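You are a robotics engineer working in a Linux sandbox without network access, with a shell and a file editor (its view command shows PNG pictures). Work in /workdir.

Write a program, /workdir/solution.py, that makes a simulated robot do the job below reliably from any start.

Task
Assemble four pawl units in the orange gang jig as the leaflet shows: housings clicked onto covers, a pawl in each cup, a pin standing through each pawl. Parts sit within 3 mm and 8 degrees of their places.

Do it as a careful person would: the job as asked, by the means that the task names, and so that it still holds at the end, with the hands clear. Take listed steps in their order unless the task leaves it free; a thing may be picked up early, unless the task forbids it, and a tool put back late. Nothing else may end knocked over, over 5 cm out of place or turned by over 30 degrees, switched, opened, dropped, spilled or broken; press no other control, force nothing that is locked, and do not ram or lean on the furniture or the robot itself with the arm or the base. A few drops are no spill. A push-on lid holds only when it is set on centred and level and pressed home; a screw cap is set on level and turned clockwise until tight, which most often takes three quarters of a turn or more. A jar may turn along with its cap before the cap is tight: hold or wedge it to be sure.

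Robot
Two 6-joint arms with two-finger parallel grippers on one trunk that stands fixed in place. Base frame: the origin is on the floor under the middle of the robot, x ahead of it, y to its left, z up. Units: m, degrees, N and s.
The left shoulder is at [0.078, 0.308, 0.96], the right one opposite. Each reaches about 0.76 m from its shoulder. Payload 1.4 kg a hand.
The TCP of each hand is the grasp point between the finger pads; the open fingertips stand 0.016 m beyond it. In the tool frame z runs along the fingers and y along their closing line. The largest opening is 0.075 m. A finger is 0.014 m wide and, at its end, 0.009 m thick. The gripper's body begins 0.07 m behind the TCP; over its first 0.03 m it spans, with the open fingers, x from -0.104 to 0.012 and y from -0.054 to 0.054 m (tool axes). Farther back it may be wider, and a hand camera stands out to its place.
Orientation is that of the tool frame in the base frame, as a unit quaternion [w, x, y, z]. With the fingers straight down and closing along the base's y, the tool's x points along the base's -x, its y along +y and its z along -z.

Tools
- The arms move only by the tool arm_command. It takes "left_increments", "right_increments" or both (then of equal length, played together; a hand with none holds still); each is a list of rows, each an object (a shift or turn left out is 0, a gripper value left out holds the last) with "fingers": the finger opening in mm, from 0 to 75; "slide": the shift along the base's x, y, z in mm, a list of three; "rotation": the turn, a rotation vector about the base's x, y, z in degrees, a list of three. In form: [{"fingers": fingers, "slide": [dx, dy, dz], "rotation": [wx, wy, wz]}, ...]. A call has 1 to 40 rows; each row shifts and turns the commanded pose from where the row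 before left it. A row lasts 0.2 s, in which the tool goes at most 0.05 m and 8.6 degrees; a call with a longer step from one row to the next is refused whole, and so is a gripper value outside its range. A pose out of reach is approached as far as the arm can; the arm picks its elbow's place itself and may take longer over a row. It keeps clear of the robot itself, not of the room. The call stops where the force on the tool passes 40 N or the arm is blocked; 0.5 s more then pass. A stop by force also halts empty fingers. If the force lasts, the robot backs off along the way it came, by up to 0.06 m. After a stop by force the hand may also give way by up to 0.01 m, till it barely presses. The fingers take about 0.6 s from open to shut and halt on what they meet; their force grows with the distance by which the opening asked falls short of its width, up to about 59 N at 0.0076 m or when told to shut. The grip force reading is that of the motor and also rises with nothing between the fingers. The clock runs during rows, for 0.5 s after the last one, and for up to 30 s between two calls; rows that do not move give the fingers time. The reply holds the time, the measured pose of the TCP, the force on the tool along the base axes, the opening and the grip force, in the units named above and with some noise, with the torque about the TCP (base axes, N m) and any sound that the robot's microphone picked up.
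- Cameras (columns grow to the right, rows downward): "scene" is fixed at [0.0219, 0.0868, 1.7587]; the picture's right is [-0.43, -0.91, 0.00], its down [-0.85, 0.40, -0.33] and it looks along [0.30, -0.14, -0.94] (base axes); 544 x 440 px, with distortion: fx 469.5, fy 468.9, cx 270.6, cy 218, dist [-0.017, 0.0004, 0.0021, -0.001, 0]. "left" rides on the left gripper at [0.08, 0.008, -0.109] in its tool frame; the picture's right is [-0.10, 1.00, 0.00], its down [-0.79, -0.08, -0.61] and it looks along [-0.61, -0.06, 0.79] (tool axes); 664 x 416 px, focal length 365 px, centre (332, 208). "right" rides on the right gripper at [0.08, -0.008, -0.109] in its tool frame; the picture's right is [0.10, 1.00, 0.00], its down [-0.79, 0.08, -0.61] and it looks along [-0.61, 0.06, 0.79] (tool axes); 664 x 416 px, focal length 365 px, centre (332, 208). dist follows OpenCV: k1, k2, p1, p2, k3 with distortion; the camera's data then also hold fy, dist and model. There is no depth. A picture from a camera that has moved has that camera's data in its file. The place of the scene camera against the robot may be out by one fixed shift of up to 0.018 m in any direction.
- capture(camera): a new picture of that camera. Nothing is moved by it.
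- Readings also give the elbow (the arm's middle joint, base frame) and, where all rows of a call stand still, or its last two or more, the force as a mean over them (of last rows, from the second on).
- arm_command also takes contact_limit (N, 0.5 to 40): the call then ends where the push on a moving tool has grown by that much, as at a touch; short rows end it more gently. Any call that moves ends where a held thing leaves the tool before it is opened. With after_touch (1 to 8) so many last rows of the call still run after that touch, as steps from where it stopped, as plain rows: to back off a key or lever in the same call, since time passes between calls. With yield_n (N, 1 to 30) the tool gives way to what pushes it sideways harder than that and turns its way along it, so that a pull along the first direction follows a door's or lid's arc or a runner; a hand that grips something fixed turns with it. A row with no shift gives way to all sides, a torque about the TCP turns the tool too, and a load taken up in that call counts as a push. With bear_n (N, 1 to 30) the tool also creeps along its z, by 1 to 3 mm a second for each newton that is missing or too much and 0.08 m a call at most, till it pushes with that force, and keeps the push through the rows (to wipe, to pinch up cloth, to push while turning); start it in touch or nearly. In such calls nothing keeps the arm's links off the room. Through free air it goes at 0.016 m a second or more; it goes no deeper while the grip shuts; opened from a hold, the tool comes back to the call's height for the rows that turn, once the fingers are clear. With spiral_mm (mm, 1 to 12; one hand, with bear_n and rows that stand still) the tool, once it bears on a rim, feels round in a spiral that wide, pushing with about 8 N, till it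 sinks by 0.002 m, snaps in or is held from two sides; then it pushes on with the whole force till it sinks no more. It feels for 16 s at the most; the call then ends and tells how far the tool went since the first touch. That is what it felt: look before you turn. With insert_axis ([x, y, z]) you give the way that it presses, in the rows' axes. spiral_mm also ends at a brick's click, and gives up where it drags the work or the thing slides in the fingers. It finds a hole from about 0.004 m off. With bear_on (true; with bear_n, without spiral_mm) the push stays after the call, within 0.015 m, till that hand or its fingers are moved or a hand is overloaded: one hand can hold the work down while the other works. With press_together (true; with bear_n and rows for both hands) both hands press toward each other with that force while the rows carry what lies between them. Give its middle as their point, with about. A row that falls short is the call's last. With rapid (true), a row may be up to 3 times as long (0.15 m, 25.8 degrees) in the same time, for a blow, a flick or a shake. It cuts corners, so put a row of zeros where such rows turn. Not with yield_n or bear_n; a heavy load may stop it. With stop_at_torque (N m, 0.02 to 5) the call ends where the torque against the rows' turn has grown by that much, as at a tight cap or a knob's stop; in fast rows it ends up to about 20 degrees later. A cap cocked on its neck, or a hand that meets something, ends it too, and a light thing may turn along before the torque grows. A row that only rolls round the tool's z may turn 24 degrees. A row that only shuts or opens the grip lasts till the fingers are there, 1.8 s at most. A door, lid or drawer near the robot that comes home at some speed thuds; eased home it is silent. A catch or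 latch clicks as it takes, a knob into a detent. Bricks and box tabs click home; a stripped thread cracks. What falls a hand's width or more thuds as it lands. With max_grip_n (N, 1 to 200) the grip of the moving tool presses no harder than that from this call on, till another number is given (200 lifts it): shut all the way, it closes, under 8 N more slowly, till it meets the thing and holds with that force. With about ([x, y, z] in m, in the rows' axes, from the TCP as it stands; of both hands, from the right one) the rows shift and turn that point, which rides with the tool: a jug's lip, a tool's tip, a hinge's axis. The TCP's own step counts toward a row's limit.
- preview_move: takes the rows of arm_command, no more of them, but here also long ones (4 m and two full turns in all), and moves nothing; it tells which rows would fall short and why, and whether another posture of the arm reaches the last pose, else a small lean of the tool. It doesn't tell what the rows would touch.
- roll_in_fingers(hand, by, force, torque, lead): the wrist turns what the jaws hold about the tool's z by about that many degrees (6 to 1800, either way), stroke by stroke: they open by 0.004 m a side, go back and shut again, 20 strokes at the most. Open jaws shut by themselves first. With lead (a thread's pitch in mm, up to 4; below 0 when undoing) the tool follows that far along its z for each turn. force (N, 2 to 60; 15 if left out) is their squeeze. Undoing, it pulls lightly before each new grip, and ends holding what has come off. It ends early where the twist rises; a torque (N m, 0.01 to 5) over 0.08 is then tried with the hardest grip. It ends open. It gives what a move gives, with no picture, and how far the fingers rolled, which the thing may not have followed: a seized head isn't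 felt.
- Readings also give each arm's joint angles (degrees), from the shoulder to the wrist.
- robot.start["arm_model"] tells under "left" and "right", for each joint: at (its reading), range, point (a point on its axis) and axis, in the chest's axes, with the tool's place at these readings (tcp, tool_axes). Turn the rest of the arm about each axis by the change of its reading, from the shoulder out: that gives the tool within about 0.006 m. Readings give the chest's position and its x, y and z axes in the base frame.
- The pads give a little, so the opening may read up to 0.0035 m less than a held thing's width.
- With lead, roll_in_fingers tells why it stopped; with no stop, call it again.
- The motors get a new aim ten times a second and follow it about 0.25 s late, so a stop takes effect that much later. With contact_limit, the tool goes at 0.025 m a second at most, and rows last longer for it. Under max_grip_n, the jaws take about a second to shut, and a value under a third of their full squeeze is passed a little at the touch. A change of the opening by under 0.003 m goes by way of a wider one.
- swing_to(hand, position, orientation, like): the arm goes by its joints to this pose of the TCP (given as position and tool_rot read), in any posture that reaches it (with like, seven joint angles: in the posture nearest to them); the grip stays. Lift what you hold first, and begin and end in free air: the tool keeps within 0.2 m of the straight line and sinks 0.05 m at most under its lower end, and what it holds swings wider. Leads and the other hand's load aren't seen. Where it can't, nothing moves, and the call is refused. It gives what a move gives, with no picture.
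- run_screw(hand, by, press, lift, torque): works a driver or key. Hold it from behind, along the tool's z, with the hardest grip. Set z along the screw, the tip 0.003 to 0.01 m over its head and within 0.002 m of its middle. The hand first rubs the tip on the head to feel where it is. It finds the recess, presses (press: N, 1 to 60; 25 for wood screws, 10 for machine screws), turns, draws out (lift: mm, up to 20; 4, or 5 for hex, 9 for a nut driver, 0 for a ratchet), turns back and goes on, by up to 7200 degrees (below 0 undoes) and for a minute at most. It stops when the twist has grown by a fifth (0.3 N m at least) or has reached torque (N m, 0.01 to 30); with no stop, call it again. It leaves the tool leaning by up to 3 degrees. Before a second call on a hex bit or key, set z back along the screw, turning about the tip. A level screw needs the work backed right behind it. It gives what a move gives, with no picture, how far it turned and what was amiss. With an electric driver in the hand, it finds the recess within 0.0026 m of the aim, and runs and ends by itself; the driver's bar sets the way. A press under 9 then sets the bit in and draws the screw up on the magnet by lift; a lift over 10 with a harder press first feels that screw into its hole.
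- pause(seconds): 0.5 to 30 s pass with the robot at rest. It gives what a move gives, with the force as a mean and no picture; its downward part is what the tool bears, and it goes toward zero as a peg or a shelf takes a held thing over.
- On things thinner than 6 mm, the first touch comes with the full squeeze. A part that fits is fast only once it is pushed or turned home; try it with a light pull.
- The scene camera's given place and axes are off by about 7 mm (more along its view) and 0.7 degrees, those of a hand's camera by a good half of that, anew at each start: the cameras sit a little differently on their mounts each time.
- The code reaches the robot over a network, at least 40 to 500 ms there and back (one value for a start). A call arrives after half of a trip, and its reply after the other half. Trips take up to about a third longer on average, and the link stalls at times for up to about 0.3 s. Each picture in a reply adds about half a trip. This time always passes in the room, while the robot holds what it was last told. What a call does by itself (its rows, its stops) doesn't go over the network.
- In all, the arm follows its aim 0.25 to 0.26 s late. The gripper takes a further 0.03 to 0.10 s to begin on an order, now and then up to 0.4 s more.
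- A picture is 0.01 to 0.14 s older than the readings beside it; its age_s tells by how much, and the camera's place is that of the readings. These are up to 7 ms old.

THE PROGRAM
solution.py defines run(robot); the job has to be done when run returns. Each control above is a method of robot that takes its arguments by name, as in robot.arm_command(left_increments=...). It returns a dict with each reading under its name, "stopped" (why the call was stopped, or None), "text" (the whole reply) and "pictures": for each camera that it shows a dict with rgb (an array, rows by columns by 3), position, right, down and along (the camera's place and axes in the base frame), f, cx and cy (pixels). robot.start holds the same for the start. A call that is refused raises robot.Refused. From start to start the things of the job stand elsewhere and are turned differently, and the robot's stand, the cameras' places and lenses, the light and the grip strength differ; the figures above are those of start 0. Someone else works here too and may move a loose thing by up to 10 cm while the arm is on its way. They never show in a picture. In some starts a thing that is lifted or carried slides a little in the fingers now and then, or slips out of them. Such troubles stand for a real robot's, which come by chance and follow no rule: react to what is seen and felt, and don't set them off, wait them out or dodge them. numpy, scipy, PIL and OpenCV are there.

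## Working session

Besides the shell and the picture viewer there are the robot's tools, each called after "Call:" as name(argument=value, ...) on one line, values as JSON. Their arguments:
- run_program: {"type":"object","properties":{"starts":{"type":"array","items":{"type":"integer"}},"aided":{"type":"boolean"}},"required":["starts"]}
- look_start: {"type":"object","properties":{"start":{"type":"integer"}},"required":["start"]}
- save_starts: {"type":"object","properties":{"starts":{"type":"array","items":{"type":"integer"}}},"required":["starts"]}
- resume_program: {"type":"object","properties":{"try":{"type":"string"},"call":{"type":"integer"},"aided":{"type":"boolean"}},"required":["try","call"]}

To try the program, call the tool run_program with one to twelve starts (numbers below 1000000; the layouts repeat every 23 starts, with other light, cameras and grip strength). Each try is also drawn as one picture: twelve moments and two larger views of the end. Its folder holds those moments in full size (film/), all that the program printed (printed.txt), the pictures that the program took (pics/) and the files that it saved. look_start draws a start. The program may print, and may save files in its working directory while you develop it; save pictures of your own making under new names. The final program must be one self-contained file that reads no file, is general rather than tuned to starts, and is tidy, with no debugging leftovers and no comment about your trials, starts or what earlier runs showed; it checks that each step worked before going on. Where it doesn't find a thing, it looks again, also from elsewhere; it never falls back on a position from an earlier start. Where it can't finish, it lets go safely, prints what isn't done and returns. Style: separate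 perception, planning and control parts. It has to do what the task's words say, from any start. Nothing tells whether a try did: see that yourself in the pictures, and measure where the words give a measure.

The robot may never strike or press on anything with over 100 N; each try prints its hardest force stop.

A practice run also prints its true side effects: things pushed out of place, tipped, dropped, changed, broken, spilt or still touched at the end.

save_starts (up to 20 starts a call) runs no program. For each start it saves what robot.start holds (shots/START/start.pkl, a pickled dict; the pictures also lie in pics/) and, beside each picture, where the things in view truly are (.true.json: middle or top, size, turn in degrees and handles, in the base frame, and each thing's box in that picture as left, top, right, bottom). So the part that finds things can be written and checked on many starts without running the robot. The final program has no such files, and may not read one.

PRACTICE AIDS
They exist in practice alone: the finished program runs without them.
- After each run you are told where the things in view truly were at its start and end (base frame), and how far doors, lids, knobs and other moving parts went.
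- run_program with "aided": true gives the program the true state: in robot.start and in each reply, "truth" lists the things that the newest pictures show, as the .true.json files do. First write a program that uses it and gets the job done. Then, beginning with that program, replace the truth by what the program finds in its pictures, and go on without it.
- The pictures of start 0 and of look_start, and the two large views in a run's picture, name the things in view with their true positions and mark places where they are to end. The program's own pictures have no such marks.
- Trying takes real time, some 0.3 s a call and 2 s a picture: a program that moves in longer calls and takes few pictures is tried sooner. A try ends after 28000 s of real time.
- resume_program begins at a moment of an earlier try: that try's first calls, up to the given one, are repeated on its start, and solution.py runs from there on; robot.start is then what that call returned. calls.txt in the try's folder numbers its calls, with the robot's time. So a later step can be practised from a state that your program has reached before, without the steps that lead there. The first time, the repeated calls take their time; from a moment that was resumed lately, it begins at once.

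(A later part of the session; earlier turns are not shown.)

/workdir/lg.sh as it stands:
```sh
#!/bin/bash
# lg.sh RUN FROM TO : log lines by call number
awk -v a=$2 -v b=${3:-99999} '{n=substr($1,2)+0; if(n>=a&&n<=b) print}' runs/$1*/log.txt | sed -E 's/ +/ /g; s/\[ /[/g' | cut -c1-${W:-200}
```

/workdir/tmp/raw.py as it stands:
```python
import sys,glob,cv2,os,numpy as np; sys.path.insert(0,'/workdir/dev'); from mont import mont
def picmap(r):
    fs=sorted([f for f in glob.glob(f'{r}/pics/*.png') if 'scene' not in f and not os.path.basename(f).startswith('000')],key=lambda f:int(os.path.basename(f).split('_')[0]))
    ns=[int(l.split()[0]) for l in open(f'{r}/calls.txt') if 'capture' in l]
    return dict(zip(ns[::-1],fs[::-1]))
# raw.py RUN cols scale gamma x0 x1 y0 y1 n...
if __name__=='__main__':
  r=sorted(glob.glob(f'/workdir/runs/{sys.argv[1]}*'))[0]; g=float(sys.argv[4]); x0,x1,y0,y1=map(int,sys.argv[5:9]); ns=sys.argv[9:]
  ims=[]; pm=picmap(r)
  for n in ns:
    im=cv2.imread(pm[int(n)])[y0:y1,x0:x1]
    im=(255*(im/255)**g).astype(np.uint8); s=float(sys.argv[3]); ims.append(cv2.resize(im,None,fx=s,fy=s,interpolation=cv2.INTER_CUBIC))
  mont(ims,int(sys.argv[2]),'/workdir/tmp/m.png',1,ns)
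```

```bash
cd /workdir && for d in 16_1 17_1; do grep -B4 -A2 COLLIDE tmp/dry/$d/log.txt | cut -c1-170 | grep -v " look "; echo; done
```

```text
[491 799s] move r [422.6 -75.7  73. ] by 9.0 err [-0.   -0.01  0.03] rot [ 0.    0.   -0.01] F [0, 0, 0] w 15.6
[495 803s] creep True n 3 from [-0. -0.  3.] to [-0.3 -0.2  0.4]
[496 803s] COLLIDE right 0.0 [423. -77.  70.] w 15.6
[497 807s] carried [ 0.1 -0.1  0.1  0.   0.  -0. ]
[498 810s] move r [422.4 -76.1 102.4] by 32.0 err [-0.01  0.05  0.  ] rot [ 0.   -0.01  0.  ] F [0, 0, 0] w 15.6

[381 628s] creep True n 5 from [ 0.  -0.1  7. ] to [-3.1  0.4  0.3]
[382 628s] DOWN [2.9 0.3 1.1] yaw 0.6 tilt 0.6 inhand [ 2.1 -1.6 22.9] w 2.2
[383 630s] fingers 6.8 6.8 jitter [0. 0. 0.]
[383 630s] COLLIDE left -0.2 [306. 315.  22.] w 6.8
[384 633s] move l [306.  315.8  22.1] by 16.1 err [0.04 0.05 0.02] rot [0.01 0.   0.  ] F [0, 0, 0] w 6.8
[385 636s] move l [306.  315.9  54.1] by 32.0 err [-0.02  0.01 -0.04] rot [ 0.  0. -0.] F [0, 0, 0] w 6.8
```

Call:
run_program(starts=[115,117,119,102,103,133])

```text
start 115: the program ran to its end; ended at 4384 s after 1501 calls; force stops 0; side effects: none; picture: runs/041_start115/film.png
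truly, at the start (base frame, m): small cover middle [0.42, -0.37, 0.75], turned -161.0 degrees; hub pawl middle [0.533, 0.246, 0.753], turned -87.0 degrees; pivot pin middle [0.545, -0.184, 0.76], turned -90.0 degrees; small cover middle [0.339, -0.24, 0.75], turned 128.0 degrees; hub pawl middle [0.546, 0.21, 0.761], turned -50.0 degrees; pivot pin middle [0.545, -0.228, 0.76], turned -90.0 degrees; small cover middle [0.448, -0.225, 0.75], turned 179.0 degrees; hub pawl middle [0.545, 0.145, 0.753], turned 13.0 degrees; pivot pin middle [0.545, -0.272, 0.76], turned -90.0 degrees; small cover middle [0.539, -0.098, 0.75], turned 11.0 degrees; hub pawl middle [0.527, 0.117, 0.755], turned -167.0 degrees; small housing middle [0.314, 0.172, 0.757], turned 9.0 degrees; small housing middle [0.309, 0.324, 0.757], turned 79.0 degrees; small housing middle [0.448, 0.142, 0.757], turned 19.0 degrees; small housing middle [0.412, 0.278, 0.757], turned -90.0 degrees
truly, at the end (base frame, m): small cover middle [0.346, 0.02, 0.767], turned 1.0 degrees; hub pawl middle [0.313, -0.065, 0.791], turned 3.0 degrees; small cover middle [0.417, -0.05, 0.773], turned 48.0 degrees; hub pawl middle [0.315, 0.036, 0.791], turned 1.0 degrees; small cover middle [0.345, -0.08, 0.767], turned 3.0 degrees; hub pawl middle [0.545, 0.145, 0.753], turned 13.0 degrees; small cover middle [0.45, -0.08, 0.767], turned 0.0 degrees; hub pawl middle [0.527, 0.117, 0.755], turned -167.0 degrees; pivot pin middle [0.545, -0.316, 0.76], turned -90.0 degrees; small housing middle [0.341, 0.02, 0.794], turned 1.0 degrees; small housing middle [0.309, 0.324, 0.757], turned 79.0 degrees; small housing middle [0.34, -0.08, 0.794], turned 3.0 degrees; small housing middle [0.372, 0.176, 0.757], turned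 89.0 degrees; leaflet middle [0.738, -0.064, 0.873], turned -99.0 degrees
 did not go into its place.
Trouble: no cover can be picked up.
Traceback (most recent call last):
  File "solution.py", line 2994, in run
    try: J.run()
         ~~~~~^^
  File "solution.py", line 2849, in run
    self.assemble()
    ~~~~~~~~~~~~~^^
  File "solution.py", line 2832, in assemble
    self.repeat(functools.partial(self.advance, kind), 32)
    ~~~~~~~~~~~^^^^^^^^^^^^^^^^^^^^^^^^^^^^^^^^^^^^^^^^^^^
  File "solution.py", line 2819, in repeat
    if not step():
           ~~~~^^
  File "solution.py", line 2952, in g
    r=f(*a,**k)
  File "solution.py", line 2806, in advance
    self.take_stock(kind)
    ~~~~~~~~~~~~~~~^^^^^^
  File "solution.py", line 2778, in take_stock
    self.lookout.search(other, widely=other == kind and not self.loose(kind))
    ~~~~~~~~~~~~~~~~~~~^^^^^^^^^^^^^^^^^^^^^^^^^^^^^^^^^^^^^^^^^^^^^^^^^^^^^^
  File "solution.py", line 2332, in search
    self.search_widely(kind, leads)
    ~~~~~~~~~~~~~~~~~~^^^^^^^^^^^^^
  File "solution.py", line 2349, in search_widely
    self.search_bench(kind)
    ~~~~~~~~~~~~~~~~~^^^^^^
  File "solution.py", line 2302, in search_bench
    self.sweep(grid((240, 360, 490, 620, 740), (0, 220, 440)), 280, yaw + 15 * (self.rounds % 3), kinds)
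    ~~~~~~~~~~^^^^^^^^^^^^^^^^^^^^^^^^^^^^^^^^^^^^^^^^^^^^^^^^^^^^^^^^^^^^^^^^^^^^^^^^^^^^^^^^^^^^^^^^^^
  File "solution.py", line 2281, in sweep
    view = self.view_from(side, plan_view(self.scene, rig, target, distance, rig.outward * yaw)[1])
  File "solution.py", line 2258, in view_from
    arm.travel(tool, fingers=75)
    ~~~~~~~~~~^^^^^^^^^^^^^^^^^^
  File "solution.py", line 2217, in travel
    self.move(waypoint, not far, 42 if far else 25)
    ~~~~~~~~~^^^^^^^^^^^^^^^^^^^^^^^^^^^^^^^^^^^^^^
  File "solution.py", line 2910, in _move
    p0=s.rig.tool()[:3,3]; r=_mv(s,tool,*a,**k); T=s.rig.tool()
                             ~~~^^^^^^^^^^^^^^^
  File "solution.py", line 2128, in move
    reply = self.command(rows[first:first + 39] + [{}])
  File "solution.py", line 2939, in _command
    aim=s.aim; r=_cmd(s,rows,**o)
                 ~~~~^^^^^^^^^^^^
  File "solution.py", line 2067, in command
    reply = self.send(rows, **options)
  File "solution.py", line 2056, in send
    reply = self.robot.arm_command(**{self.side + "_increments": rows}, **options)
  File "solution.py", line 2892, in g
    if _N['calls']>_N.get('cap',1e9): raise RuntimeError('call cap')
                                      ^^^^^^^^^^^^^^^^^^^^^^^^^^^^^^
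RuntimeError: call cap

start 117: the program ran to its end; ended at 1867 s after 881 calls; force stops 0; side effects: none; picture: runs/041_start117/film.png
truly, at the start (base frame, m): small cover middle [0.25, -0.191, 0.75], turned 7.0 degrees; hub pawl middle [0.495, 0.254, 0.761], turned -90.0 degrees; pivot pin middle [0.495, -0.184, 0.76], turned -90.0 degrees; small cover middle [0.283, -0.315, 0.75], turned 78.0 degrees; hub pawl middle [0.496, 0.21, 0.761], turned -50.0 degrees; pivot pin middle [0.495, -0.228, 0.76], turned -90.0 degrees; small cover middle [0.483, -0.083, 0.75], turned 86.0 degrees; hub pawl middle [0.497, 0.168, 0.761], turned -10.0 degrees; pivot pin middle [0.495, -0.272, 0.76], turned -90.0 degrees; small cover middle [0.401, -0.3, 0.75], turned 98.0 degrees; hub pawl middle [0.486, 0.132, 0.753], turned 10.0 degrees; pivot pin middle [0.495, -0.316, 0.76], turned -90.0 degrees; small housing middle [0.348, 0.326, 0.757], turned -17.0 degrees; small housing middle [0.26, 0.165, 0.757], turned 79.0 degrees; small housing middle [0.495, 0.015, 0.757], turned -4.0 degrees; small housing middle [0.478, 0.357, 0.757], turned 59.0 degrees
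truly, at the end (base frame, m): small cover middle [0.4, 0.02, 0.767], turned -1.0 degrees; hub pawl middle [0.263, -0.065, 0.791], turned 3.0 degrees; pivot pin middle [0.367, 0.037, 0.793], turned 120.0 degrees; small cover middle [0.296, 0.02, 0.767], turned 2.0 degrees; hub pawl middle [0.369, 0.037, 0.791], turned 0.0 degrees; pivot pin middle [0.261, -0.065, 0.793], turned -30.0 degrees; small cover middle [0.4, -0.08, 0.767], turned 0.0 degrees; hub pawl middle [0.264, 0.036, 0.791], turned 2.0 degrees; pivot pin middle [0.262, 0.036, 0.793], turned -60.0 degrees; small cover middle [0.296, -0.08, 0.767], turned 3.0 degrees; pivot pin middle [0.367, -0.063, 0.793], turned 0.0 degrees; small housing middle [0.29, -0.08, 0.794], turned 3.0 degrees; small housing middle [0.394, -0.08, 0.794], turned 0.0 degrees; small housing middle [0.395, 0.02, 0.794], turned 0.0 degrees; small housing middle [0.291, 0.02, 0.794], turned 2.0 degrees

start 119: the program ran to its end; ended at 1763 s after 1058 calls; force stops 1, the hardest at 40 N; side effects: none; picture: runs/041_start119/film.png
truly, at the start (base frame, m): small cover middle [0.707, -0.208, 0.75], turned -173.0 degrees; hub pawl middle [0.559, 0.405, 0.753], turned -90.0 degrees; pivot pin middle [0.545, -0.034, 0.76], turned -90.0 degrees; small cover middle [0.359, -0.05, 0.75], turned 113.0 degrees; hub pawl middle [0.533, 0.374, 0.756], turned 146.0 degrees; pivot pin middle [0.545, -0.078, 0.76], turned -90.0 degrees; small cover middle [0.471, -0.053, 0.75], turned -153.0 degrees; hub pawl middle [0.547, 0.318, 0.761], turned -10.0 degrees; pivot pin middle [0.545, -0.122, 0.76], turned -90.0 degrees; small cover middle [0.542, -0.262, 0.75], turned -178.0 degrees; hub pawl middle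 [0.548, 0.262, 0.753], turned 29.0 degrees; pivot pin middle [0.545, -0.166, 0.76], turned -90.0 degrees; small housing middle [0.284, 0.273, 0.757], turned -164.0 degrees; small housing middle [0.311, 0.444, 0.757], turned -33.0 degrees; small housing middle [0.429, 0.281, 0.757], turned -5.0 degrees; small housing middle [0.455, 0.431, 0.757], turned -48.0 degrees
truly, at the end (base frame, m): small cover middle [0.346, 0.17, 0.767], turned 0.0 degrees; hub pawl middle [0.315, 0.187, 0.791], turned 2.0 degrees; pivot pin middle [0.417, 0.087, 0.793], turned -148.0 degrees; small cover middle [0.346, 0.07, 0.767], turned 0.0 degrees; hub pawl middle [0.315, 0.087, 0.791], turned 0.0 degrees; pivot pin middle [0.312, 0.086, 0.793], turned -75.0 degrees; small cover middle [0.45, 0.07, 0.767], turned -1.0 degrees; hub pawl middle [0.419, 0.087, 0.791], turned 0.0 degrees; pivot pin middle [0.314, 0.187, 0.793], turned 32.0 degrees; small cover middle [0.45, 0.17, 0.767], turned -1.0 degrees; hub pawl middle [0.419, 0.187, 0.791], turned 0.0 degrees; pivot pin middle [0.417, 0.187, 0.793], turned 32.0 degrees; small housing middle [0.445, 0.07, 0.794], turned 0.0 degrees; small housing middle [0.341, 0.17, 0.794], turned 0.0 degrees; small housing middle [0.445, 0.17, 0.794], turned 0.0 degrees; small housing middle [0.341, 0.07, 0.794], turned 0.0 degrees
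Trouble: a cover is not where it was.
Trouble: the arm was stopped: stopped in row 5 (left hand): the force on the tool passed its limit at 40 N (the readings are from after the stop); the commanded pose is now the measured one.
Trouble: a pawl is not where it was.

start 102: the program ran to its end; ended at 1689 s after 997 calls; force stops 0; side effects: none; picture: runs/041_start102/film.png
truly, at the start (base frame, m): small cover middle [0.315, -0.131, 0.75], turned 172.0 degrees; hub pawl middle [0.557, 0.298, 0.753], turned -94.0 degrees; pivot pin middle [0.545, -0.134, 0.76], turned -90.0 degrees; small cover middle [0.357, -0.23, 0.75], turned -164.0 degrees; hub pawl middle [0.535, 0.264, 0.758], turned -59.0 degrees; pivot pin middle [0.545, -0.178, 0.76], turned -90.0 degrees; small cover middle [0.466, -0.212, 0.75], turned 105.0 degrees; hub pawl middle [0.535, 0.215, 0.753], turned -23.0 degrees; pivot pin middle [0.545, -0.222, 0.76], turned -90.0 degrees; small cover middle [0.547, -0.403, 0.75], turned 179.0 degrees; hub pawl middle [0.556, 0.16, 0.752], turned 40.0 degrees; pivot pin middle [0.545, -0.266, 0.76], turned -90.0 degrees; small housing middle [0.39, 0.204, 0.757], turned 10.0 degrees; small housing middle [0.336, 0.323, 0.757], turned 126.0 degrees; small housing middle [0.558, 0.036, 0.757], turned -86.0 degrees; small housing middle [0.456, 0.315, 0.757], turned 177.0 degrees
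truly, at the end (base frame, m): small cover middle [0.346, 0.07, 0.767], turned -1.0 degrees; hub pawl middle [0.419, 0.086, 0.791], turned -1.0 degrees; pivot pin middle [0.313, 0.087, 0.793], turned 135.0 degrees; small cover middle [0.345, -0.03, 0.767], turned 3.0 degrees; hub pawl middle [0.418, -0.012, 0.791], turned 0.0 degrees; small cover middle [0.449, -0.03, 0.767], turned 1.0 degrees; hub pawl middle [0.313, -0.014, 0.791], turned 2.0 degrees; pivot pin middle [0.416, -0.013, 0.793], turned -13.0 degrees; small cover middle [0.45, 0.07, 0.767], turned 2.0 degrees; hub pawl middle [0.315, 0.087, 0.791], turned -1.0 degrees; pivot pin middle [0.417, 0.086, 0.793], turned 53.0 degrees; small housing middle [0.34, -0.03, 0.794], turned 2.0 degrees; small housing middle [0.444, -0.03, 0.794], turned 0.0 degrees; small housing middle [0.445, 0.07, 0.794], turned 2.0 degrees; small housing middle [0.341, 0.07, 0.794], turned -1.0 degrees
Trouble: a cover is not where it was.

start 103: the program ran to its end; ended at 3016 s after 1501 calls; force stops 1, the hardest at 42 N; side effects: unit shell4 is still touched; picture: runs/041_start103/film.png
truly, at the start (base frame, m): small cover middle [0.386, -0.346, 0.75], turned -46.0 degrees; hub pawl middle [0.495, 0.354, 0.761], turned -90.0 degrees; pivot pin middle [0.495, -0.084, 0.76], turned -90.0 degrees; small cover middle [0.337, -0.211, 0.75], turned -147.0 degrees; hub pawl middle [0.488, 0.324, 0.756], turned 118.0 degrees; pivot pin middle [0.495, -0.128, 0.76], turned -90.0 degrees; small cover middle [0.494, -0.012, 0.75], turned -112.0 degrees; hub pawl middle [0.497, 0.268, 0.761], turned -10.0 degrees; pivot pin middle [0.495, -0.172, 0.76], turned -90.0 degrees; small cover middle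 [0.386, -0.092, 0.75], turned 16.0 degrees; hub pawl middle [0.497, 0.225, 0.761], turned 30.0 degrees; small housing middle [0.272, 0.23, 0.757], turned -3.0 degrees; small housing middle [0.381, 0.422, 0.757], turned 152.0 degrees; small housing middle [0.419, 0.229, 0.757], turned 90.0 degrees; small housing middle [0.612, 0.436, 0.757], turned 67.0 degrees
truly, at the end (base frame, m): small cover middle [0.296, 0.12, 0.767], turned -1.0 degrees; hub pawl middle [0.265, 0.038, 0.791], turned -2.0 degrees; pivot pin middle [0.367, 0.038, 0.793], turned -102.0 degrees; small cover middle [0.296, 0.019, 0.767], turned -1.0 degrees; hub pawl middle [0.488, 0.324, 0.756], turned 118.0 degrees; pivot pin middle [0.263, 0.038, 0.793], turned -13.0 degrees; small cover middle [0.4, 0.12, 0.767], turned -2.0 degrees; hub pawl middle [0.369, 0.137, 0.791], turned -1.0 degrees; pivot pin middle [0.367, 0.137, 0.793], turned -91.0 degrees; small cover middle [0.4, 0.02, 0.767], turned -2.0 degrees; hub pawl middle [0.369, 0.038, 0.791], turned -2.0 degrees; pivot pin middle [0.495, -0.216, 0.76], turned -90.0 degrees; small housing middle [0.395, 0.02, 0.794], turned -2.0 degrees; small housing middle [0.291, 0.02, 0.794], turned -1.0 degrees; small housing middle [0.395, 0.12, 0.794], turned -1.0 degrees; small housing middle [0.291, 0.12, 0.794], turned -1.0 degrees
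Trouble: a cover is not where it was.
Trouble: the arm was stopped: stopped in row 6 (left hand): the force on the tool passed its limit at 42 N (the readings are from after the stop); the commanded pose is now the measured one.
Trouble: a housing did not go into its place.
Trouble: a housing did not go into its place.
Trouble: a housing did not go into its place.
Trouble: a housing did not go into its place.
Trouble: a pawl does not sit well.
Trouble: a housing did not go into its place.
Traceback (most recent call last):
  File "solution.py", line 2994, in run
    try: J.run()
         ~~~~~^^
  File "solution.py", line 2849, in run
    self.assemble()
    ~~~~~~~~~~~~~^^
  File "solution.py", line 2832, in assemble
    self.repeat(functools.partial(self.advance, kind), 32)
    ~~~~~~~~~~~^^^^^^^^^^^^^^^^^^^^^^^^^^^^^^^^^^^^^^^^^^^
  File "solution.py", line 2819, in repeat
    if not step():
           ~~~~^^
  File "solution.py", line 2952, in g
    r=f(*a,**k)
  File "solution.py", line 2809, in advance
    self.deliver(*fetched)
    ~~~~~~~~~~~~^^^^^^^^^^
  File "solution.py", line 2708, in deliver
    if not self.insert(arm, station, way):
           ~~~~~~~~~~~^^^^^^^^^^^^^^^^^^^
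  File "solution.py", line 2697, in insert
    self.handler.lift(arm, entry)
    ~~~~~~~~~~~~~~~~~^^^^^^^^^^^^
  File "solution.py", line 2459, in lift
    arm.move(tool, pace=8)
    ~~~~~~~~^^^^^^^^^^^^^^
  File "solution.py", line 2910, in _move
    p0=s.rig.tool()[:3,3]; r=_mv(s,tool,*a,**k); T=s.rig.tool()
                             ~~~^^^^^^^^^^^^^^^
  File "solution.py", line 2128, in move
    reply = self.command(rows[first:first + 39] + [{}])
  File "solution.py", line 2939, in _command
    aim=s.aim; r=_cmd(s,rows,**o)
                 ~~~~^^^^^^^^^^^^
  File "solution.py", line 2067, in command
    reply = self.send(rows, **options)
  File "solution.py", line 2056, in send
    reply = self.robot.arm_command(**{self.side + "_increments": rows}, **options)
  File "solution.py", line 2892, in g
    if _N['calls']>_N.get('cap',1e9): raise RuntimeError('call cap')
                                      ^^^^^^^^^^^^^^^^^^^^^^^^^^^^^^
RuntimeError: call cap

start 133: the program ran to its end; ended at 1854 s after 986 calls; force stops 0; side effects: none; picture: runs/041_start133/film.png
truly, at the start (base frame, m): small cover middle [0.319, -0.051, 0.75], turned 65.0 degrees; hub pawl middle [0.545, 0.393, 0.757], turned -98.0 degrees; pivot pin middle [0.545, -0.034, 0.76], turned -90.0 degrees; small cover middle [0.322, -0.165, 0.75], turned -170.0 degrees; hub pawl middle [0.546, 0.36, 0.761], turned -50.0 degrees; pivot pin middle [0.545, -0.078, 0.76], turned -90.0 degrees; small cover middle [0.451, -0.229, 0.75], turned -85.0 degrees; hub pawl middle [0.559, 0.333, 0.753], turned -27.0 degrees; pivot pin middle [0.545, -0.122, 0.76], turned -90.0 degrees; small cover middle [0.442, -0.079, 0.75], turned 111.0 degrees; hub pawl middle [0.547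, 0.275, 0.761], turned 30.0 degrees; small housing middle [0.459, 0.523, 0.757], turned -92.0 degrees; small housing middle [0.342, 0.385, 0.757], turned -53.0 degrees; small housing middle [0.535, 0.072, 0.757], turned -175.0 degrees; small housing middle [0.653, 0.449, 0.757], turned -108.0 degrees
truly, at the end (base frame, m): small cover middle [0.45, 0.07, 0.767], turned -1.0 degrees; hub pawl middle [0.315, 0.087, 0.791], turned -1.0 degrees; small cover middle [0.346, 0.069, 0.767], turned -1.0 degrees; hub pawl middle [0.42, 0.187, 0.791], turned 3.0 degrees; pivot pin middle [0.313, 0.087, 0.793], turned -150.0 degrees; small cover middle [0.45, 0.17, 0.767], turned -2.0 degrees; hub pawl middle [0.419, 0.088, 0.791], turned -2.0 degrees; pivot pin middle [0.313, 0.186, 0.793], turned 46.0 degrees; small cover middle [0.346, 0.17, 0.767], turned 0.0 degrees; hub pawl middle [0.315, 0.186, 0.791], turned 0.0 degrees; pivot pin middle [0.418, 0.187, 0.793], turned -60.0 degrees; small housing middle [0.341, 0.07, 0.794], turned -1.0 degrees; small housing middle [0.445, 0.17, 0.794], turned -1.0 degrees; small housing middle [0.445, 0.07, 0.794], turned -2.0 degrees; small housing middle [0.341, 0.17, 0.794], turned 0.0 degrees
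```

```bash
cd /workdir; cat runs/041_start115/printed.txt | head -30; W=200 ./lg.sh 041_start115 0 420 | grep -v "look\|move \|creep\|fingers" | uniq | head -120
```

```text
Trouble: the arm was stopped: stopped in row 19 (right hand): the held thing left the tool; the commanded pose is now the measured one.
Trouble: no cover can be picked up.
Trouble: no cover can be picked up.
Trouble: no cover can be picked up.
Trouble: no cover can be picked up.
Trouble: a housing did not go into its place.
Trouble: a housing did not go into its place.
Trouble: a housing did not go into its place.
Trouble: a housing did not go into its place.
Trouble: no cover can be picked up.
Traceback (most recent call last):
  File "solution.py", line 2994, in run
    try: J.run()
         ~~~~~^^
  File "solution.py", line 2849, in run
    self.assemble()
    ~~~~~~~~~~~~~^^
  File "solution.py", line 2832, in assemble
    self.repeat(functools.partial(self.advance, kind), 32)
    ~~~~~~~~~~~^^^^^^^^^^^^^^^^^^^^^^^^^^^^^^^^^^^^^^^^^^^
  File "solution.py", line 2819, in repeat
    if not step():
           ~~~~^^
  File "solution.py", line 2952, in g
    r=f(*a,**k)
  File "solution.py", line 2806, in advance
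    self.take_stock(kind)
    ~~~~~~~~~~~~~~~^^^^^^
  File "solution.py", line 2778, in take_stock
    self.lookout.search(other, widely=other == kind and not self.loose(kind))
[30 86s] SURVEYED
[30 86s] jig [381.2 -27. 25.5] z0 0.13 yaw 0.5 tilt 0.2 
[30 86s] rack [537.4 -245.5 8.1] z0 -0.28 yaw 0.5 tilt 0.0 
[30 86s] housing [438.1 145.6 17.1] z0 -0.09 yaw 19.3 tilt 0.1 
[30 86s] housing [400.5 281.7 17.2] z0 -0.0 yaw -89.9 tilt 0.1 
[30 86s] housing [303.7 174.5 17.2] z0 0.01 yaw 9.4 tilt 0.0 
[30 86s] cover [332.3 -237. 15.2] z0 0.23 yaw 127.9 tilt 0.0 
[30 86s] cover [414. -366.5 14.9] z0 -0.0 yaw -160.8 tilt 0.0 
[30 86s] housing [297.4 326.1 17.3] z0 0.14 yaw 78.9 tilt 0.0 
[30 86s] cover [440.8 -221.1 15.1] z0 0.11 yaw 179.3 tilt 0.0 
[30 86s] strip [534.3 194.2 9.8] z0 -0.16 yaw 0.5 tilt 0.1 
[30 86s] cover [530.8 -93.7 14.9] z0 -0.01 yaw 11.8 tilt 0.1 
[30 86s] leaflet [730.3 -60.1 133.5] z0 0.0 yaw -9.0 tilt 0.0 
[30 86s] pin [537.9 -311.5 20.2] z0 7.75 yaw 0.5 tilt 0.0 
[30 86s] pin [537.6 -267.5 20.2] z0 7.73 yaw 0.5 tilt 0.0 
[30 86s] pin [537.2 -223.5 20.2] z0 7.71 yaw 0.5 tilt 0.0 
[30 86s] pin [536.9 -179.5 20.2] z0 7.69 yaw 0.5 tilt 0.0 
[30 86s] GRIP cover [523.3 -95.3 -0. ] yaw 11.8 tilt 0.1 right True w 58 tip [1.6 0. 11.2] roll 0 goal [433.6 -76.6 17.3] yaw 0.5 tilt 0.2 lean 16 16
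[45 108s] GRIPPED w 57.5 [0.5 0. 0.8 -0.1 -0.3 0.2]
[47 112s] PICKED cover w 57.5 inhand [0.7 0.1 0.6 0.1 -3.5 0.3]
[54 126s] DOWN [-0.6 0.2 0.9] yaw 0.3 tilt 0.2 inhand [5.7 -0.1 26.8] w 57.5
[57 131s] EXAMINED cover [-0.3 0.2 1. ] yaw 0.4 tilt 0.1 [0.88 620.49] at [433. -77.] hyaw False shank False
[57 131s] GRIP cover [448. -221.5 0.2] yaw 179.2 tilt 0.1 right True w 70 tip [5.8 0.7 9.5] roll 0 goal [328.4 22.3 17.9] yaw 0.4 tilt 0.3 lean 8 8
[70 154s] GRIPPED w 69.5 [0.6 -0.3 0.2 -0. 0.1 0. ]
[72 158s] PICKED cover w 69.5 inhand [0.6 -0.3 0.2 -0. 0.1 0. ]
[80 178s] DOWN [-0.1 -0.5 0.7] yaw -0.1 tilt 0.2 inhand [1.3 6.1 26.7] w 69.5
[83 183s] EXAMINED cover [0.1 -0.7 0.7] yaw -0.1 tilt 0.2 [0.9 651.19] at [329. -78.] hyaw False shank False
[83 183s] GRIP cover [337. -243.4 0.3] yaw 128.0 tilt 0.2 right False w 58 tip [0.5 0. 11. ] roll 0 goal [338.8 -237.6 0. ] yaw 90.0 tilt 0.0 lean 0 0
[93 204s] GRIPPED w 57.4 [-0.8 0.1 -1.2 0.3 0.4 -0.1]
[95 208s] PICKED cover w 57.4 inhand [-0.8 0.1 -1.2 0.3 0.3 -0.1]
[101 216s] DOWN [-0.2 1. -0. ] yaw 0.1 tilt 0.2 inhand [0.2 0.1 29.4] w 57.4
[104 222s] GRIP cover [337.9 -237.5 0.4] yaw 90.0 tilt 0.2 right True w 58 tip [1.6 0. 11.2] roll 0 goal [432.6 23. 17.5] yaw 0.5 tilt 0.3 lean 16 16
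[114 243s] GRIPPED w 57.3 [0.8 -0.1 -1.3 -0. 0.3 0.3]
[116 247s] PICKED cover w 57.3 inhand [0.8 -0.1 -1.3 -0. 0.4 0.3]
[118 254s] TEXT stopped in row 19 (right hand): the held thing left the tool; the commanded pose is now the measured one | right joints allow a turn about the tool's z of: [80.0, -160.0] / stopped in 
[119 256s] TROUBLE the arm was stopped: stopped in row 19 (right hand): the held thing left the tool; the commanded pose is now the measured one
[120 257s] LOSE cover [436.06 5.6 75.27]
[129 280s] SEARCHED cover [436. 6. 10.] []
[129 280s] GRIP cover [421.2 -364.4 0.1] yaw -160.7 tilt 0.1 right True w 70 tip [5.8 0.7 9.5] roll 0 goal [328.7 22.2 18. ] yaw 0.5 tilt 0.3 lean 8 8
[143 303s] GRIPPED w 69.6 [0.3 -0.3 -0.3 -0.2 0.2 -0.1]
[145 306s] PICKED cover w 69.6 inhand [0.3 -0.3 -0.3 -0.2 0.2 -0.1]
[152 324s] DOWN [0.4 -0.5 0.8] yaw -0.2 tilt 0.2 inhand [1.5 6.1 27.1] w 69.5
[155 330s] EXAMINED cover [0.6 -0.5 0.8] yaw -0.1 tilt 0.1 [0.92 651.17] at [328. 22.] hyaw False shank False
[161 351s] SEARCHED cover [436. 6. 10.] []
[276 844s] TROUBLE no cover can be picked up
[283 879s] SEARCHED cover [436. 6. 10.] []
[398 1368s] TROUBLE no cover can be picked up
[405 1394s] SEARCHED cover [436. 6. 10.] []
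```

View /workdir/runs/041_start115/film.png

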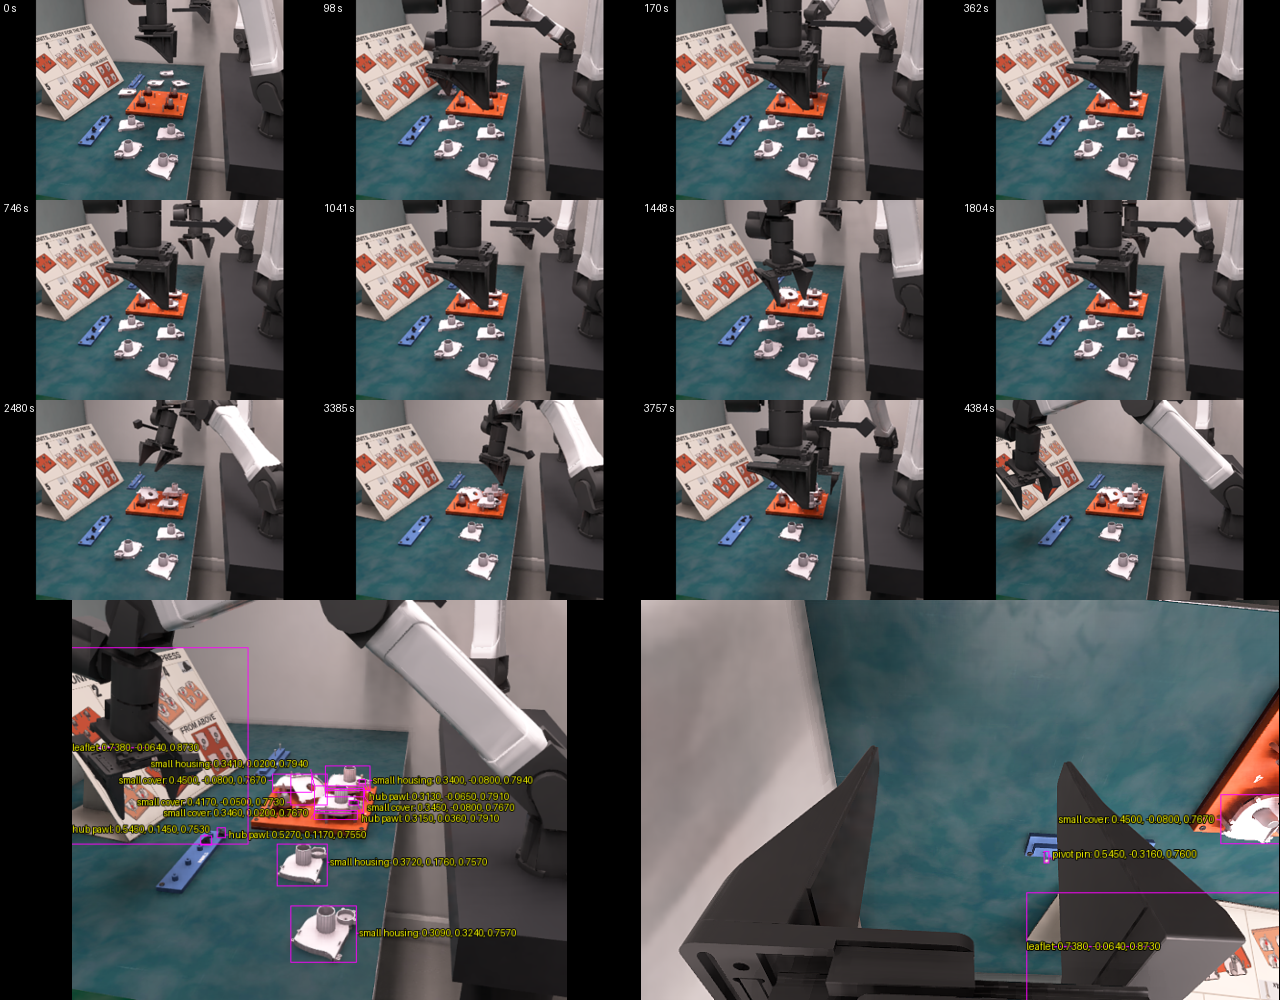

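```bash
cd /workdir && W=220 ./lg.sh 041_start115 112 130 | cut -c1-230; python3 tmp/raw.py 041_start115 3 0.8 1 0 664 0 416 115 117 122 124 126 129
```

```text
[112 240s] look right 0.3s shift [0.56 0.18] han0.75/732 jig0.91/219 cov0.86/746
[113 243s] fingers 0 57.3 jitter [0.1 0. 0.4]
[114 243s] look right 0.3s shift [0.62 0.12] cov0.81/635 jig0.90/261
[114 243s] GRIPPED w 57.3 [0.8 -0.1 -1.3 -0. 0.3 0.3]
[115 247s] move r [337.8 -241.8 74.5] by 45.0 err [-1.61 -0.13 -0.8 ] rot [-0.04 0.33 0.04] F [-0.2, 0.6, -1.5] w 57.3
[116 247s] look right 0.4s shift [0.7 0.23] cov0.76/632 jig0.71/423 rac0.95/69 cov0.82/36 cov0.89/216
[116 247s] PICKED cover w 57.3 inhand [0.8 -0.1 -1.3 -0. 0.4 0.3]
[117 250s] move r [336.9 -242.5 90. ] by 16.2 err [0.06 0.24 -0.52] rot [-0. 0.28 0.06] F [-0.7, -0.2, 0.5] w 57.3
[118 254s] TEXT stopped in row 19 (right hand): the held thing left the tool; the commanded pose is now the measured one | right joints allow a turn about the tool's z of: [80.0, -160.0] / stopped in row 19 (right hand):
[119 256s] TROUBLE the arm was stopped: stopped in row 19 (right hand): the held thing left the tool; the commanded pose is now the measured one
[120 257s] LOSE cover [436.06 5.6 75.27]
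[121 259s] fingers 6.1 5.8 jitter [-0.1 0.3 -0.5]
[122 262s] move r [424.6 4.9 129. ] by 40.0 err [0.85 0.64 1.41] rot [0.13 -0.13 0.1 ] F [0.3, -0.5, -0.7] w 5.8
[123 264s] move r [372.4 6. 164.9] by 63.3 err [0.38 -0.72 1.24] rot [0.26 -0.22 -0.31] F [1.2, 1.3, -0.1] w 5.8
[124 266s] fingers 75 74.8 jitter [-0.1 -0.2 0.8]
[125 266s] look right 0.6s shift [1.17 0.36] han0.88/732 jig0.71/1276 rac0.91/534 hou0.77/744 hou0.85/69 str0.86/312 cov0.62/372 cov0.97/153
[126 273s] move r [390.7 -39.1 164.9] by 47.6 err [0.43 1.3 0.91] rot [0.39 -0.18 -0.06] F [1.6, 1.0, -0.1] w 74.8
[127 273s] look right 0.5s shift [0.7 0.5] han0.88/732 jig0.78/1887 rac0.81/147 hou0.82/222 hou0.88/57 hou0.82/582 hou0.66/447 str0.84/369 cov0.67/384
[128 280s] move r [374.7 22.5 164.9] by 63.2 err [-0.31 0.43 -0.09] rot [0.37 0.27 0.08] F [0.5, -0.7, 0.1] w 74.8
[129 280s] look right 0.4s shift [1.63 0.46] han0.89/732 jig0.68/1453 rac0.90/420 hou0.83/846 str0.82/444 cov0.58/333 cov0.93/258
[129 280s] SEARCHED cover [436. 6. 10.] []
[129 280s] GRIP cover [421.2 -364.4 0.1] yaw -160.7 tilt 0.1 right True w 70 tip [5.8 0.7 9.5] roll 0 goal [328.7 22.2 18. ] yaw 0.5 tilt 0.3 lean 8 8
[130 288s] move r [415.2 -364.6 90. ] by 395.6 err [1.29 -0.52 1.15] rot [0.04 -0.64 0.31] F [1.5, 0.0, -0.6] w 74.8Traceback (most recent call last):
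  File "/workdir/tmp/raw.py", line 11, in <module>
    im=cv2.imread(pm[int(n)])[y0:y1,x0:x1]
                  ~~^^^^^^^^
KeyError: 115
```

```bash
cd /workdir && W=200 ./lg.sh 041_start103 30 900 | grep -v "look\|move \|creep\|fingers\|adopt" | uniq | cut -c1-190 | sed -n 18,130p
```

```text
[31 95s] GRIP cover [375.5 -83.2 0.1] yaw 17.5 tilt 0.0 left True w 58 tip [1.6 0. 11.2] roll 0 goal [385.2 31.1 17.4] yaw 1.9 tilt 0.1 lean 16 16
[41 123s] GRIPPED w 57.6 [0.4 -0. -0.3 -0.1 0. -0. ]
[43 127s] PICKED cover w 57.6 inhand [0.3 -0. -0.2 -0.2 0.2 0. ]
[50 143s] DOWN [-1. -0.2 0.7] yaw -0.1 tilt 0.3 inhand [4.3 0. 27.7] w 57.6
[53 150s] EXAMINED cover [-0.8 -0. 1. ] yaw -0.1 tilt 0.0 [0.88 632.25] at [385. 31.] hyaw False shank False
[53 150s] GRIP cover [490.7 9.1 0.1] yaw -110.2 tilt 0.1 left True w 58 tip [2.1 0. 11.3] roll 0 goal [381.6 130.5 17.5] yaw 1.9 tilt 0.1 lean 24 24
[57 163s] LOSE cover [488.67 0.73 15.05]
[57 163s] TROUBLE a cover is not where it was
[61 177s] SEARCHED cover [489. 1. 15.] ['[513.4 40.4 0.1] yaw -109.9 tilt 0.0']
[61 177s] GRIP cover [513.4 40.4 0.1] yaw -109.9 tilt 0.0 left True w 58 tip [2.1 0. 11.3] roll 0 goal [382.6 129.6 17.5] yaw 1.8 tilt 0.1 lean 24 24
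[70 201s] GRIPPED w 57.5 [0.8 -0. -0.6 0. -0. -0.1]
[72 206s] PICKED cover w 57.2 inhand [0.8 -0. -0.6 0. -0. -0.1]
[81 230s] DOWN [-0.9 -0. 0.9] yaw -0.0 tilt 0.3 inhand [9.2 0.1 28.9] w 57.2
[84 236s] EXAMINED cover [-0.4 -0.3 0.9] yaw -0.4 tilt 0.0 [0.89 603.51] at [384. 129.] hyaw False shank False
[84 236s] GRIP cover [344. -199.6 0.3] yaw -145.7 tilt 0.1 right True w 70 tip [5.8 0.7 9.5] roll 0 goal [283. 25.8 17.8] yaw 1.6 tilt 0.2 lean 8 8
[97 264s] GRIPPED w 69.4 [0. -0.2 -0.4 0.2 0.2 0.4]
[99 268s] PICKED cover w 69.4 inhand [-0. -0.2 -0.3 0.2 0.2 0.4]
[106 287s] DOWN [0.2 -0.1 0.5] yaw 0.1 tilt 0.0 inhand [1.7 6.2 27.3] w 69.4
[109 294s] EXAMINED cover [0.3 0. 0.4] yaw 0.1 tilt 0.2 [0.91 651.22] at [283. 26.] hyaw False shank False
[109 294s] GRIP cover [385.7 -331.6 0.2] yaw -44.9 tilt 0.1 right True w 70 tip [5.8 0.7 9.5] roll 0 goal [280.2 125.7 17.9] yaw 1.6 tilt 0.2 lean 8 8
[121 316s] GRIPPED w 69.5 [1.1 -0.1 -0.7 0.2 0.4 0.3]
[123 320s] PICKED cover w 69.5 inhand [1. -0.2 -0.7 0.1 0.5 0.3]
[130 337s] DOWN [-0.1 -0.7 0.5] yaw -0.1 tilt 0.2 inhand [0.7 6.1 27.4] w 69.5
[133 344s] EXAMINED cover [0. -0.7 0.6] yaw -0.1 tilt 0.1 [0.91 648.12] at [280. 126.] hyaw False shank False
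[133 344s] GRIP housing [258.5 235.7 0.1] yaw -1.4 tilt 0.1 left True w 22 tip [0. 0. 21.5] roll 0 goal [386.8 28.5 36.8] yaw 1.6 tilt 0.2 lean 0 0
[143 376s] GRIPPED w 21.5 [0.4 0.1 -1.4 0.2 -0.3 -0.2]
[145 380s] PICKED housing w 21.5 inhand [0.4 0.1 -1.4 0.2 -0.3 -0.1]
[154 400s] DOWN [0.1 0.2 1.2] yaw 0.2 tilt 0.1 inhand [-0.2 0. 40.2] w 21.5
[155 403s] TEXT None | left joints allow a turn about the tool's z of: [80.0, -150.0] / heard: snap
[157 407s] PRESSED 1
[160 412s] EXAMINED housing [0.1 0.4 0.1] yaw 0.3 tilt 0.2 [0.91 1233.33] at [387. 29.] hyaw False shank False
[160 412s] GRIP housing [407.9 236.1 -0.2] yaw 91.7 tilt 0.1 left True w 22 tip [0. 0. 21.5] roll 0 goal [383.7 128.7 36.8] yaw 1.6 tilt 0.2 lean 0 0
[177 447s] GRIPPED w 22.1 [-0.5 -0.1 0.9 -0.6 0. -0.3]
[179 452s] PICKED housing w 22.1 inhand [-0.5 -0.1 0.9 -0.5 -0. -0.3]
[189 473s] DOWN [0. 0.3 1. ] yaw 0.1 tilt 0.1 inhand [0.5 -0.2 38.1] w 22.1
[190 476s] TEXT None | left joints allow a turn about the tool's z of: [150.0, -90.0] / heard: snap
[192 480s] PRESSED 1
[195 486s] EXAMINED housing [-0.1 0.4 0.2] yaw 0.1 tilt 0.1 [0.76 1258.7 ] at [384. 129.] hyaw False shank False
[195 486s] GRIP housing [365.4 429.9 -0. ] yaw 153.4 tilt 0.0 left True w 22 tip [0. 0. 21.5] roll 0 goal [282.4 25.9 37.2] yaw 1.7 tilt 0.2 lean 0 0
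[209 513s] GRIPPED w 21.5 [1. 0.2 -0.8 0.7 -0.3 0.1]
[211 517s] PICKED housing w 21.4 inhand [1. 0.2 -0.9 0.7 -0.3 0.1]
[218 537s] DOWN [0.2 0.3 1.2] yaw -0.0 tilt 0.0 inhand [-0.9 0.2 39.7] w 21.4
[219 541s] TEXT None | left joints allow a turn about the tool's z of: [120.0, -120.0] / heard: snap
[221 545s] PRESSED 1
[224 550s] EXAMINED housing [0.1 0.1 0.3] yaw -0.2 tilt 0.1 [0.88 1280.68] at [282. 26.] hyaw False shank False
[224 550s] GRIP housing [591.8 449.1 -0.5] yaw 68.6 tilt 0.1 left True w 22 tip [0.6 -2.4 22. ] roll 0 goal [279.1 126.1 37.4] yaw 1.7 tilt 0.3 lean 24 24
[236 577s] GRIPPED w 21.6 [-2.2 0. -2.2 -0.1 -0.3 0. ]
[238 582s] PICKED housing w 21.6 inhand [-2.3 0. -2.2 -0.1 -0.2 0. ]
[251 610s] TEXT None | left joints allow a turn about the tool's z of: [80.0, -170.0] / heard: snap
[252 610s] DOWN [0.2 0.2 0.7] yaw 0.1 tilt 0.3 inhand [13.6 -0.1 38.7] w 21.6
[256 620s] TEXT stopped in row 6 (left hand): the force on the tool passed its limit at 42 N (the readings are from after the stop); the commanded pose is now the measured one | left joints 
[257 622s] TROUBLE the arm was stopped: stopped in row 6 (left hand): the force on the tool passed its limit at 42 N (the readings are from after the stop); the commanded pose is now the mea
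[268 650s] DOWN [-0.4 -0.1 5.8] yaw -0.6 tilt 0.4 inhand [13.6 -0.1 38.6] w 21.7
[274 661s] DOWN [-0.6 -1.1 5.8] yaw -0.4 tilt 0.3 inhand [13.6 -0.1 38.6] w 21.7
[280 671s] DOWN [-1.4 0.4 6. ] yaw -0.5 tilt 0.2 inhand [13.7 -0.1 38.6] w 21.7
[285 682s] GRIP housing [282.1 278.6 20. ] yaw 149.6 tilt 0.3 left True w 22 tip [0. 0. 21.5] roll 0 goal [278.9 126.2 37.4] yaw 1.7 tilt 0.3 lean 0 0
[297 703s] GRIPPED w 22.0 [-0.6 -0.1 -0.3 -0.8 -0. -0.4]
[299 707s] PICKED housing w 22.0 inhand [-0.6 -0.1 -0.3 -0.8 -0.1 -0.4]
[305 725s] DOWN [0.2 0.3 0.1] yaw 0.1 tilt 0.2 inhand [0.6 -0.3 39.1] w 22.0
[310 737s] PRESSED 0
[316 747s] DOWN [0.2 0.2 -0. ] yaw 0.2 tilt 0.3 inhand [0.6 -0.1 28.3] w 22.0
[321 760s] PRESSED 0
[327 770s] DOWN [0.2 0.3 0.1] yaw -0.0 tilt 0.3 inhand [0.6 -0. 28.1] w 22.0
[332 782s] PRESSED 0
[334 784s] TROUBLE a housing did not go into its place
[354 821s] DOWN [-1.2 -1.5 17.9] yaw 0.1 tilt 0.2 inhand [0.2 0. 28.1] w 22.0
[377 852s] DOWN [-2.8 -0.8 17.5] yaw 0.6 tilt 0.4 inhand [-0.8 0.1 28.1] w 22.0
[404 888s] DOWN [-3. -0.5 17.7] yaw 0.6 tilt 0.5 inhand [-2.2 0.2 27.8] w 22.1
[409 897s] GRIP housing [282.2 279. 20.7] yaw 120.8 tilt 0.4 left True w 22 tip [0. 0. 21.5] roll 0 goal [278.7 126.4 37.5] yaw 1.7 tilt 0.3 lean 0 0
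[418 914s] GRIPPED w 21.3 [0.1 0. 0.5 -0.1 0.1 0. ]
[420 918s] PICKED housing w 21.3 inhand [0.1 0. 0.4 -0.1 0.1 -0. ]
[426 935s] DOWN [-0.6 -0. -0. ] yaw 0.0 tilt 0.1 inhand [-0.2 -0. 38.4] w 21.3
[431 947s] PRESSED 0
[440 962s] DOWN [-0.1 0.1 -0.1] yaw 0.2 tilt 0.2 inhand [-0.3 -0.1 28.3] w 21.3
[445 974s] PRESSED 0
[451 984s] DOWN [-0.1 0.5 -0.1] yaw 0.4 tilt 0.1 inhand [-0.3 -0. 28.2] w 21.3
[456 996s] PRESSED 0
[458 998s] TROUBLE a housing did not go into its place
[483 1040s] DOWN [-1.8 0.5 18.1] yaw -0.1 tilt 0.1 inhand [-1.1 -0.1 28.1] w 21.3
[504 1069s] DOWN [-2.5 -0.2 18. ] yaw -0.1 tilt 0.2 inhand [-1.9 -0.1 28. ] w 21.3
[520 1092s] DOWN [-2. -1.3 17.8] yaw -0.2 tilt 0.3 inhand [-2.6 -0. 27.9] w 21.3
[525 1101s] GRIP housing [280.5 281.2 20.9] yaw 89.6 tilt 0.4 left True w 22 tip [0. 0. 21.5] roll 0 goal [278.4 126.6 37.6] yaw 1.7 tilt 0.4 lean 0 0
[541 1127s] GRIPPED w 21.4 [-0.2 0. 1.8 0.1 -0.5 -0.3]
[543 1131s] PICKED housing w 21.4 inhand [-0.2 0. 1.8 0.1 -0.5 -0.3]
[549 1146s] DOWN [-0.5 0.1 -0. ] yaw -0.2 tilt 0.2 inhand [0.5 0. 37.1] w 21.4
[554 1159s] PRESSED 0
[560 1169s] DOWN [-0.5 0.2 -0.1] yaw 0.1 tilt 0.1 inhand [0.4 -0. 28.2] w 21.4
[565 1181s] PRESSED 0
[571 1192s] DOWN [-0.4 0.2 -0.1] yaw 0.1 tilt 0.1 inhand [0.3 -0. 28.2] w 21.4
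[576 1204s] PRESSED 0
[578 1206s] TROUBLE a housing did not go into its place
[605 1251s] DOWN [-2.1 1. 18. ] yaw -0.1 tilt 0.1 inhand [-0.5 -0.1 28.1] w 21.4
[626 1280s] DOWN [-2.6 -0.2 18. ] yaw -0.0 tilt 0.2 inhand [-1.4 -0.1 28. ] w 21.4
[653 1316s] DOWN [-2.4 -0.9 17.9] yaw 0.2 tilt 0.1 inhand [-2.4 -0.1 27.9] w 21.4
[658 1325s] GRIP housing [282.6 280.9 20.6] yaw 90.0 tilt 0.4 left True w 22 tip [0. 0. 21.5] roll 0 goal [278.2 126.7 37.6] yaw 1.8 tilt 0.4 lean 0 0
[671 1348s] GRIPPED w 22.0 [0.4 0. 2.2 0.1 -0.5 -0.2]
[673 1353s] PICKED housing w 22.0 inhand [0.4 0. 2.2 0.1 -0.6 -0.2]
[679 1368s] DOWN [-0.5 -0.1 -0. ] yaw -0.2 tilt 0.2 inhand [-0. 0.1 36.6] w 22.0
[684 1380s] PRESSED 0
[690 1390s] DOWN [-0.3 0.5 -0. ] yaw -0.2 tilt 0.1 inhand [-0. -0. 28.1] w 22.0
[695 1402s] PRESSED 0
[701 1412s] DOWN [-0.3 0.4 -0. ] yaw 0.1 tilt 0.2 inhand [-0.2 -0. 28. ] w 22.0
[706 1424s] PRESSED 0
[708 1426s] TROUBLE a housing did not go into its place
[733 1468s] DOWN [-0.8 2.2 17.9] yaw 0.3 tilt 0.6 inhand [-1.9 -0. 27.9] w 22.0
[758 1502s] DOWN [-3.7 3.8 18. ] yaw 0.7 tilt 0.3 inhand [-5.1 0. 27.5] w 22.2
[781 1533s] DOWN [-4.2 2.8 18.3] yaw 2.3 tilt 0.5 inhand [-8.2 0.2 26.6] w 22.3
[794 1566s] SEARCHED pawl [476. 264. 10.] ['[481.6 237.2 15.1] yaw 32.0 tilt 0.1', '[480.2 281.2 15.2] yaw -8.1 tilt 0.3', '[477.2 368.8 16. ] yaw -88.5 tilt 0.2', '[473.8 333.4 13.3] yaw -5
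[794 1566s] GRIP pawl [481.6 237.2 15.1] yaw 32.0 tilt 0.1 left True w 8 tip [0. 0. 5.7] roll 0 goal [356.2 146.5 48.1] yaw 1.8 tilt 0.4 lean 0 0
[807 1619s] GRIPPED w 6.3 [0.7 0. 1.8 1. -1.4 -21.5]
[809 1625s] PICKED pawl w 6.3 inhand [0.8 0.1 1.8 1. -1.4 -21.6]
[834 1670s] DOWN [-0.1 0.9 1.6] yaw -2.0 tilt 1.3 inhand [2.6 -0.3 20. ] w 6.5
[854 1699s] DOWN [-0.2 0.2 1.8] yaw 0.2 tilt 1.5 inhand [2.5 -0.3 20.3] w 6.5
```

```bash
cd /workdir && python3 tmp/raw.py 041_start115 2 1 1 0 664 0 416 116 125 127 129; W=220 ./lg.sh 037_start104 0 400 | grep -v "look\|move \|creep\|fingers" | uniq | grep -B4 -A6 "TROUBLE" | cut -c1-200
```

```text
[107 251s] GRIP cover [458.8 -389.4 -0. ] yaw -174.3 tilt 0.1 right True w 70 tip [5.8 0.7 9.5] roll 0 goal [385.2 21.6 17.6] yaw -0.1 tilt 0.1 lean 8 8
[122 275s] GRIPPED w 69.5 [0.9 -0.3 -0.1 -0.1 0.5 -0. ]
[124 279s] PICKED cover w 69.5 inhand [0.9 -0.3 -0.1 -0.1 0.5 -0. ]
[126 287s] TEXT stopped in row 25 (right hand): the held thing left the tool; the commanded pose is now the measured one | right joints allow a turn about the tool's z of: [130.0, -110.0] / stopped in
[126 287s] TROUBLE the arm was stopped: stopped in row 25 (right hand): the held thing left the tool; the commanded pose is now the measured one
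[127 289s] LOSE cover [447.05 -125.6 80.07]
[132 298s] SEARCHED cover [447. -126. 10.] ['[460.7 -195. 0. ] yaw -90.2 tilt 0.0']
[132 298s] GRIP cover [460.7 -195. 0. ] yaw -90.2 tilt 0.0 right True w 58 tip [1.6 0. 11.2] roll 0 goal [385.2 21.6 17.6] yaw -0.1 tilt 0.1 lean 16 16
[141 320s] GRIPPED w 56.9 [0.1 -0. -0.5 -0.1 -0.1 0.3]
[143 324s] PICKED cover w 56.9 inhand [0.1 -0. -0.5 -0.1 -0.1 0.2]
[150 340s] DOWN [-0.2 -0.5 1.2] yaw 0.1 tilt 0.3 inhand [4.6 -0.2 27.8] w 56.9
```

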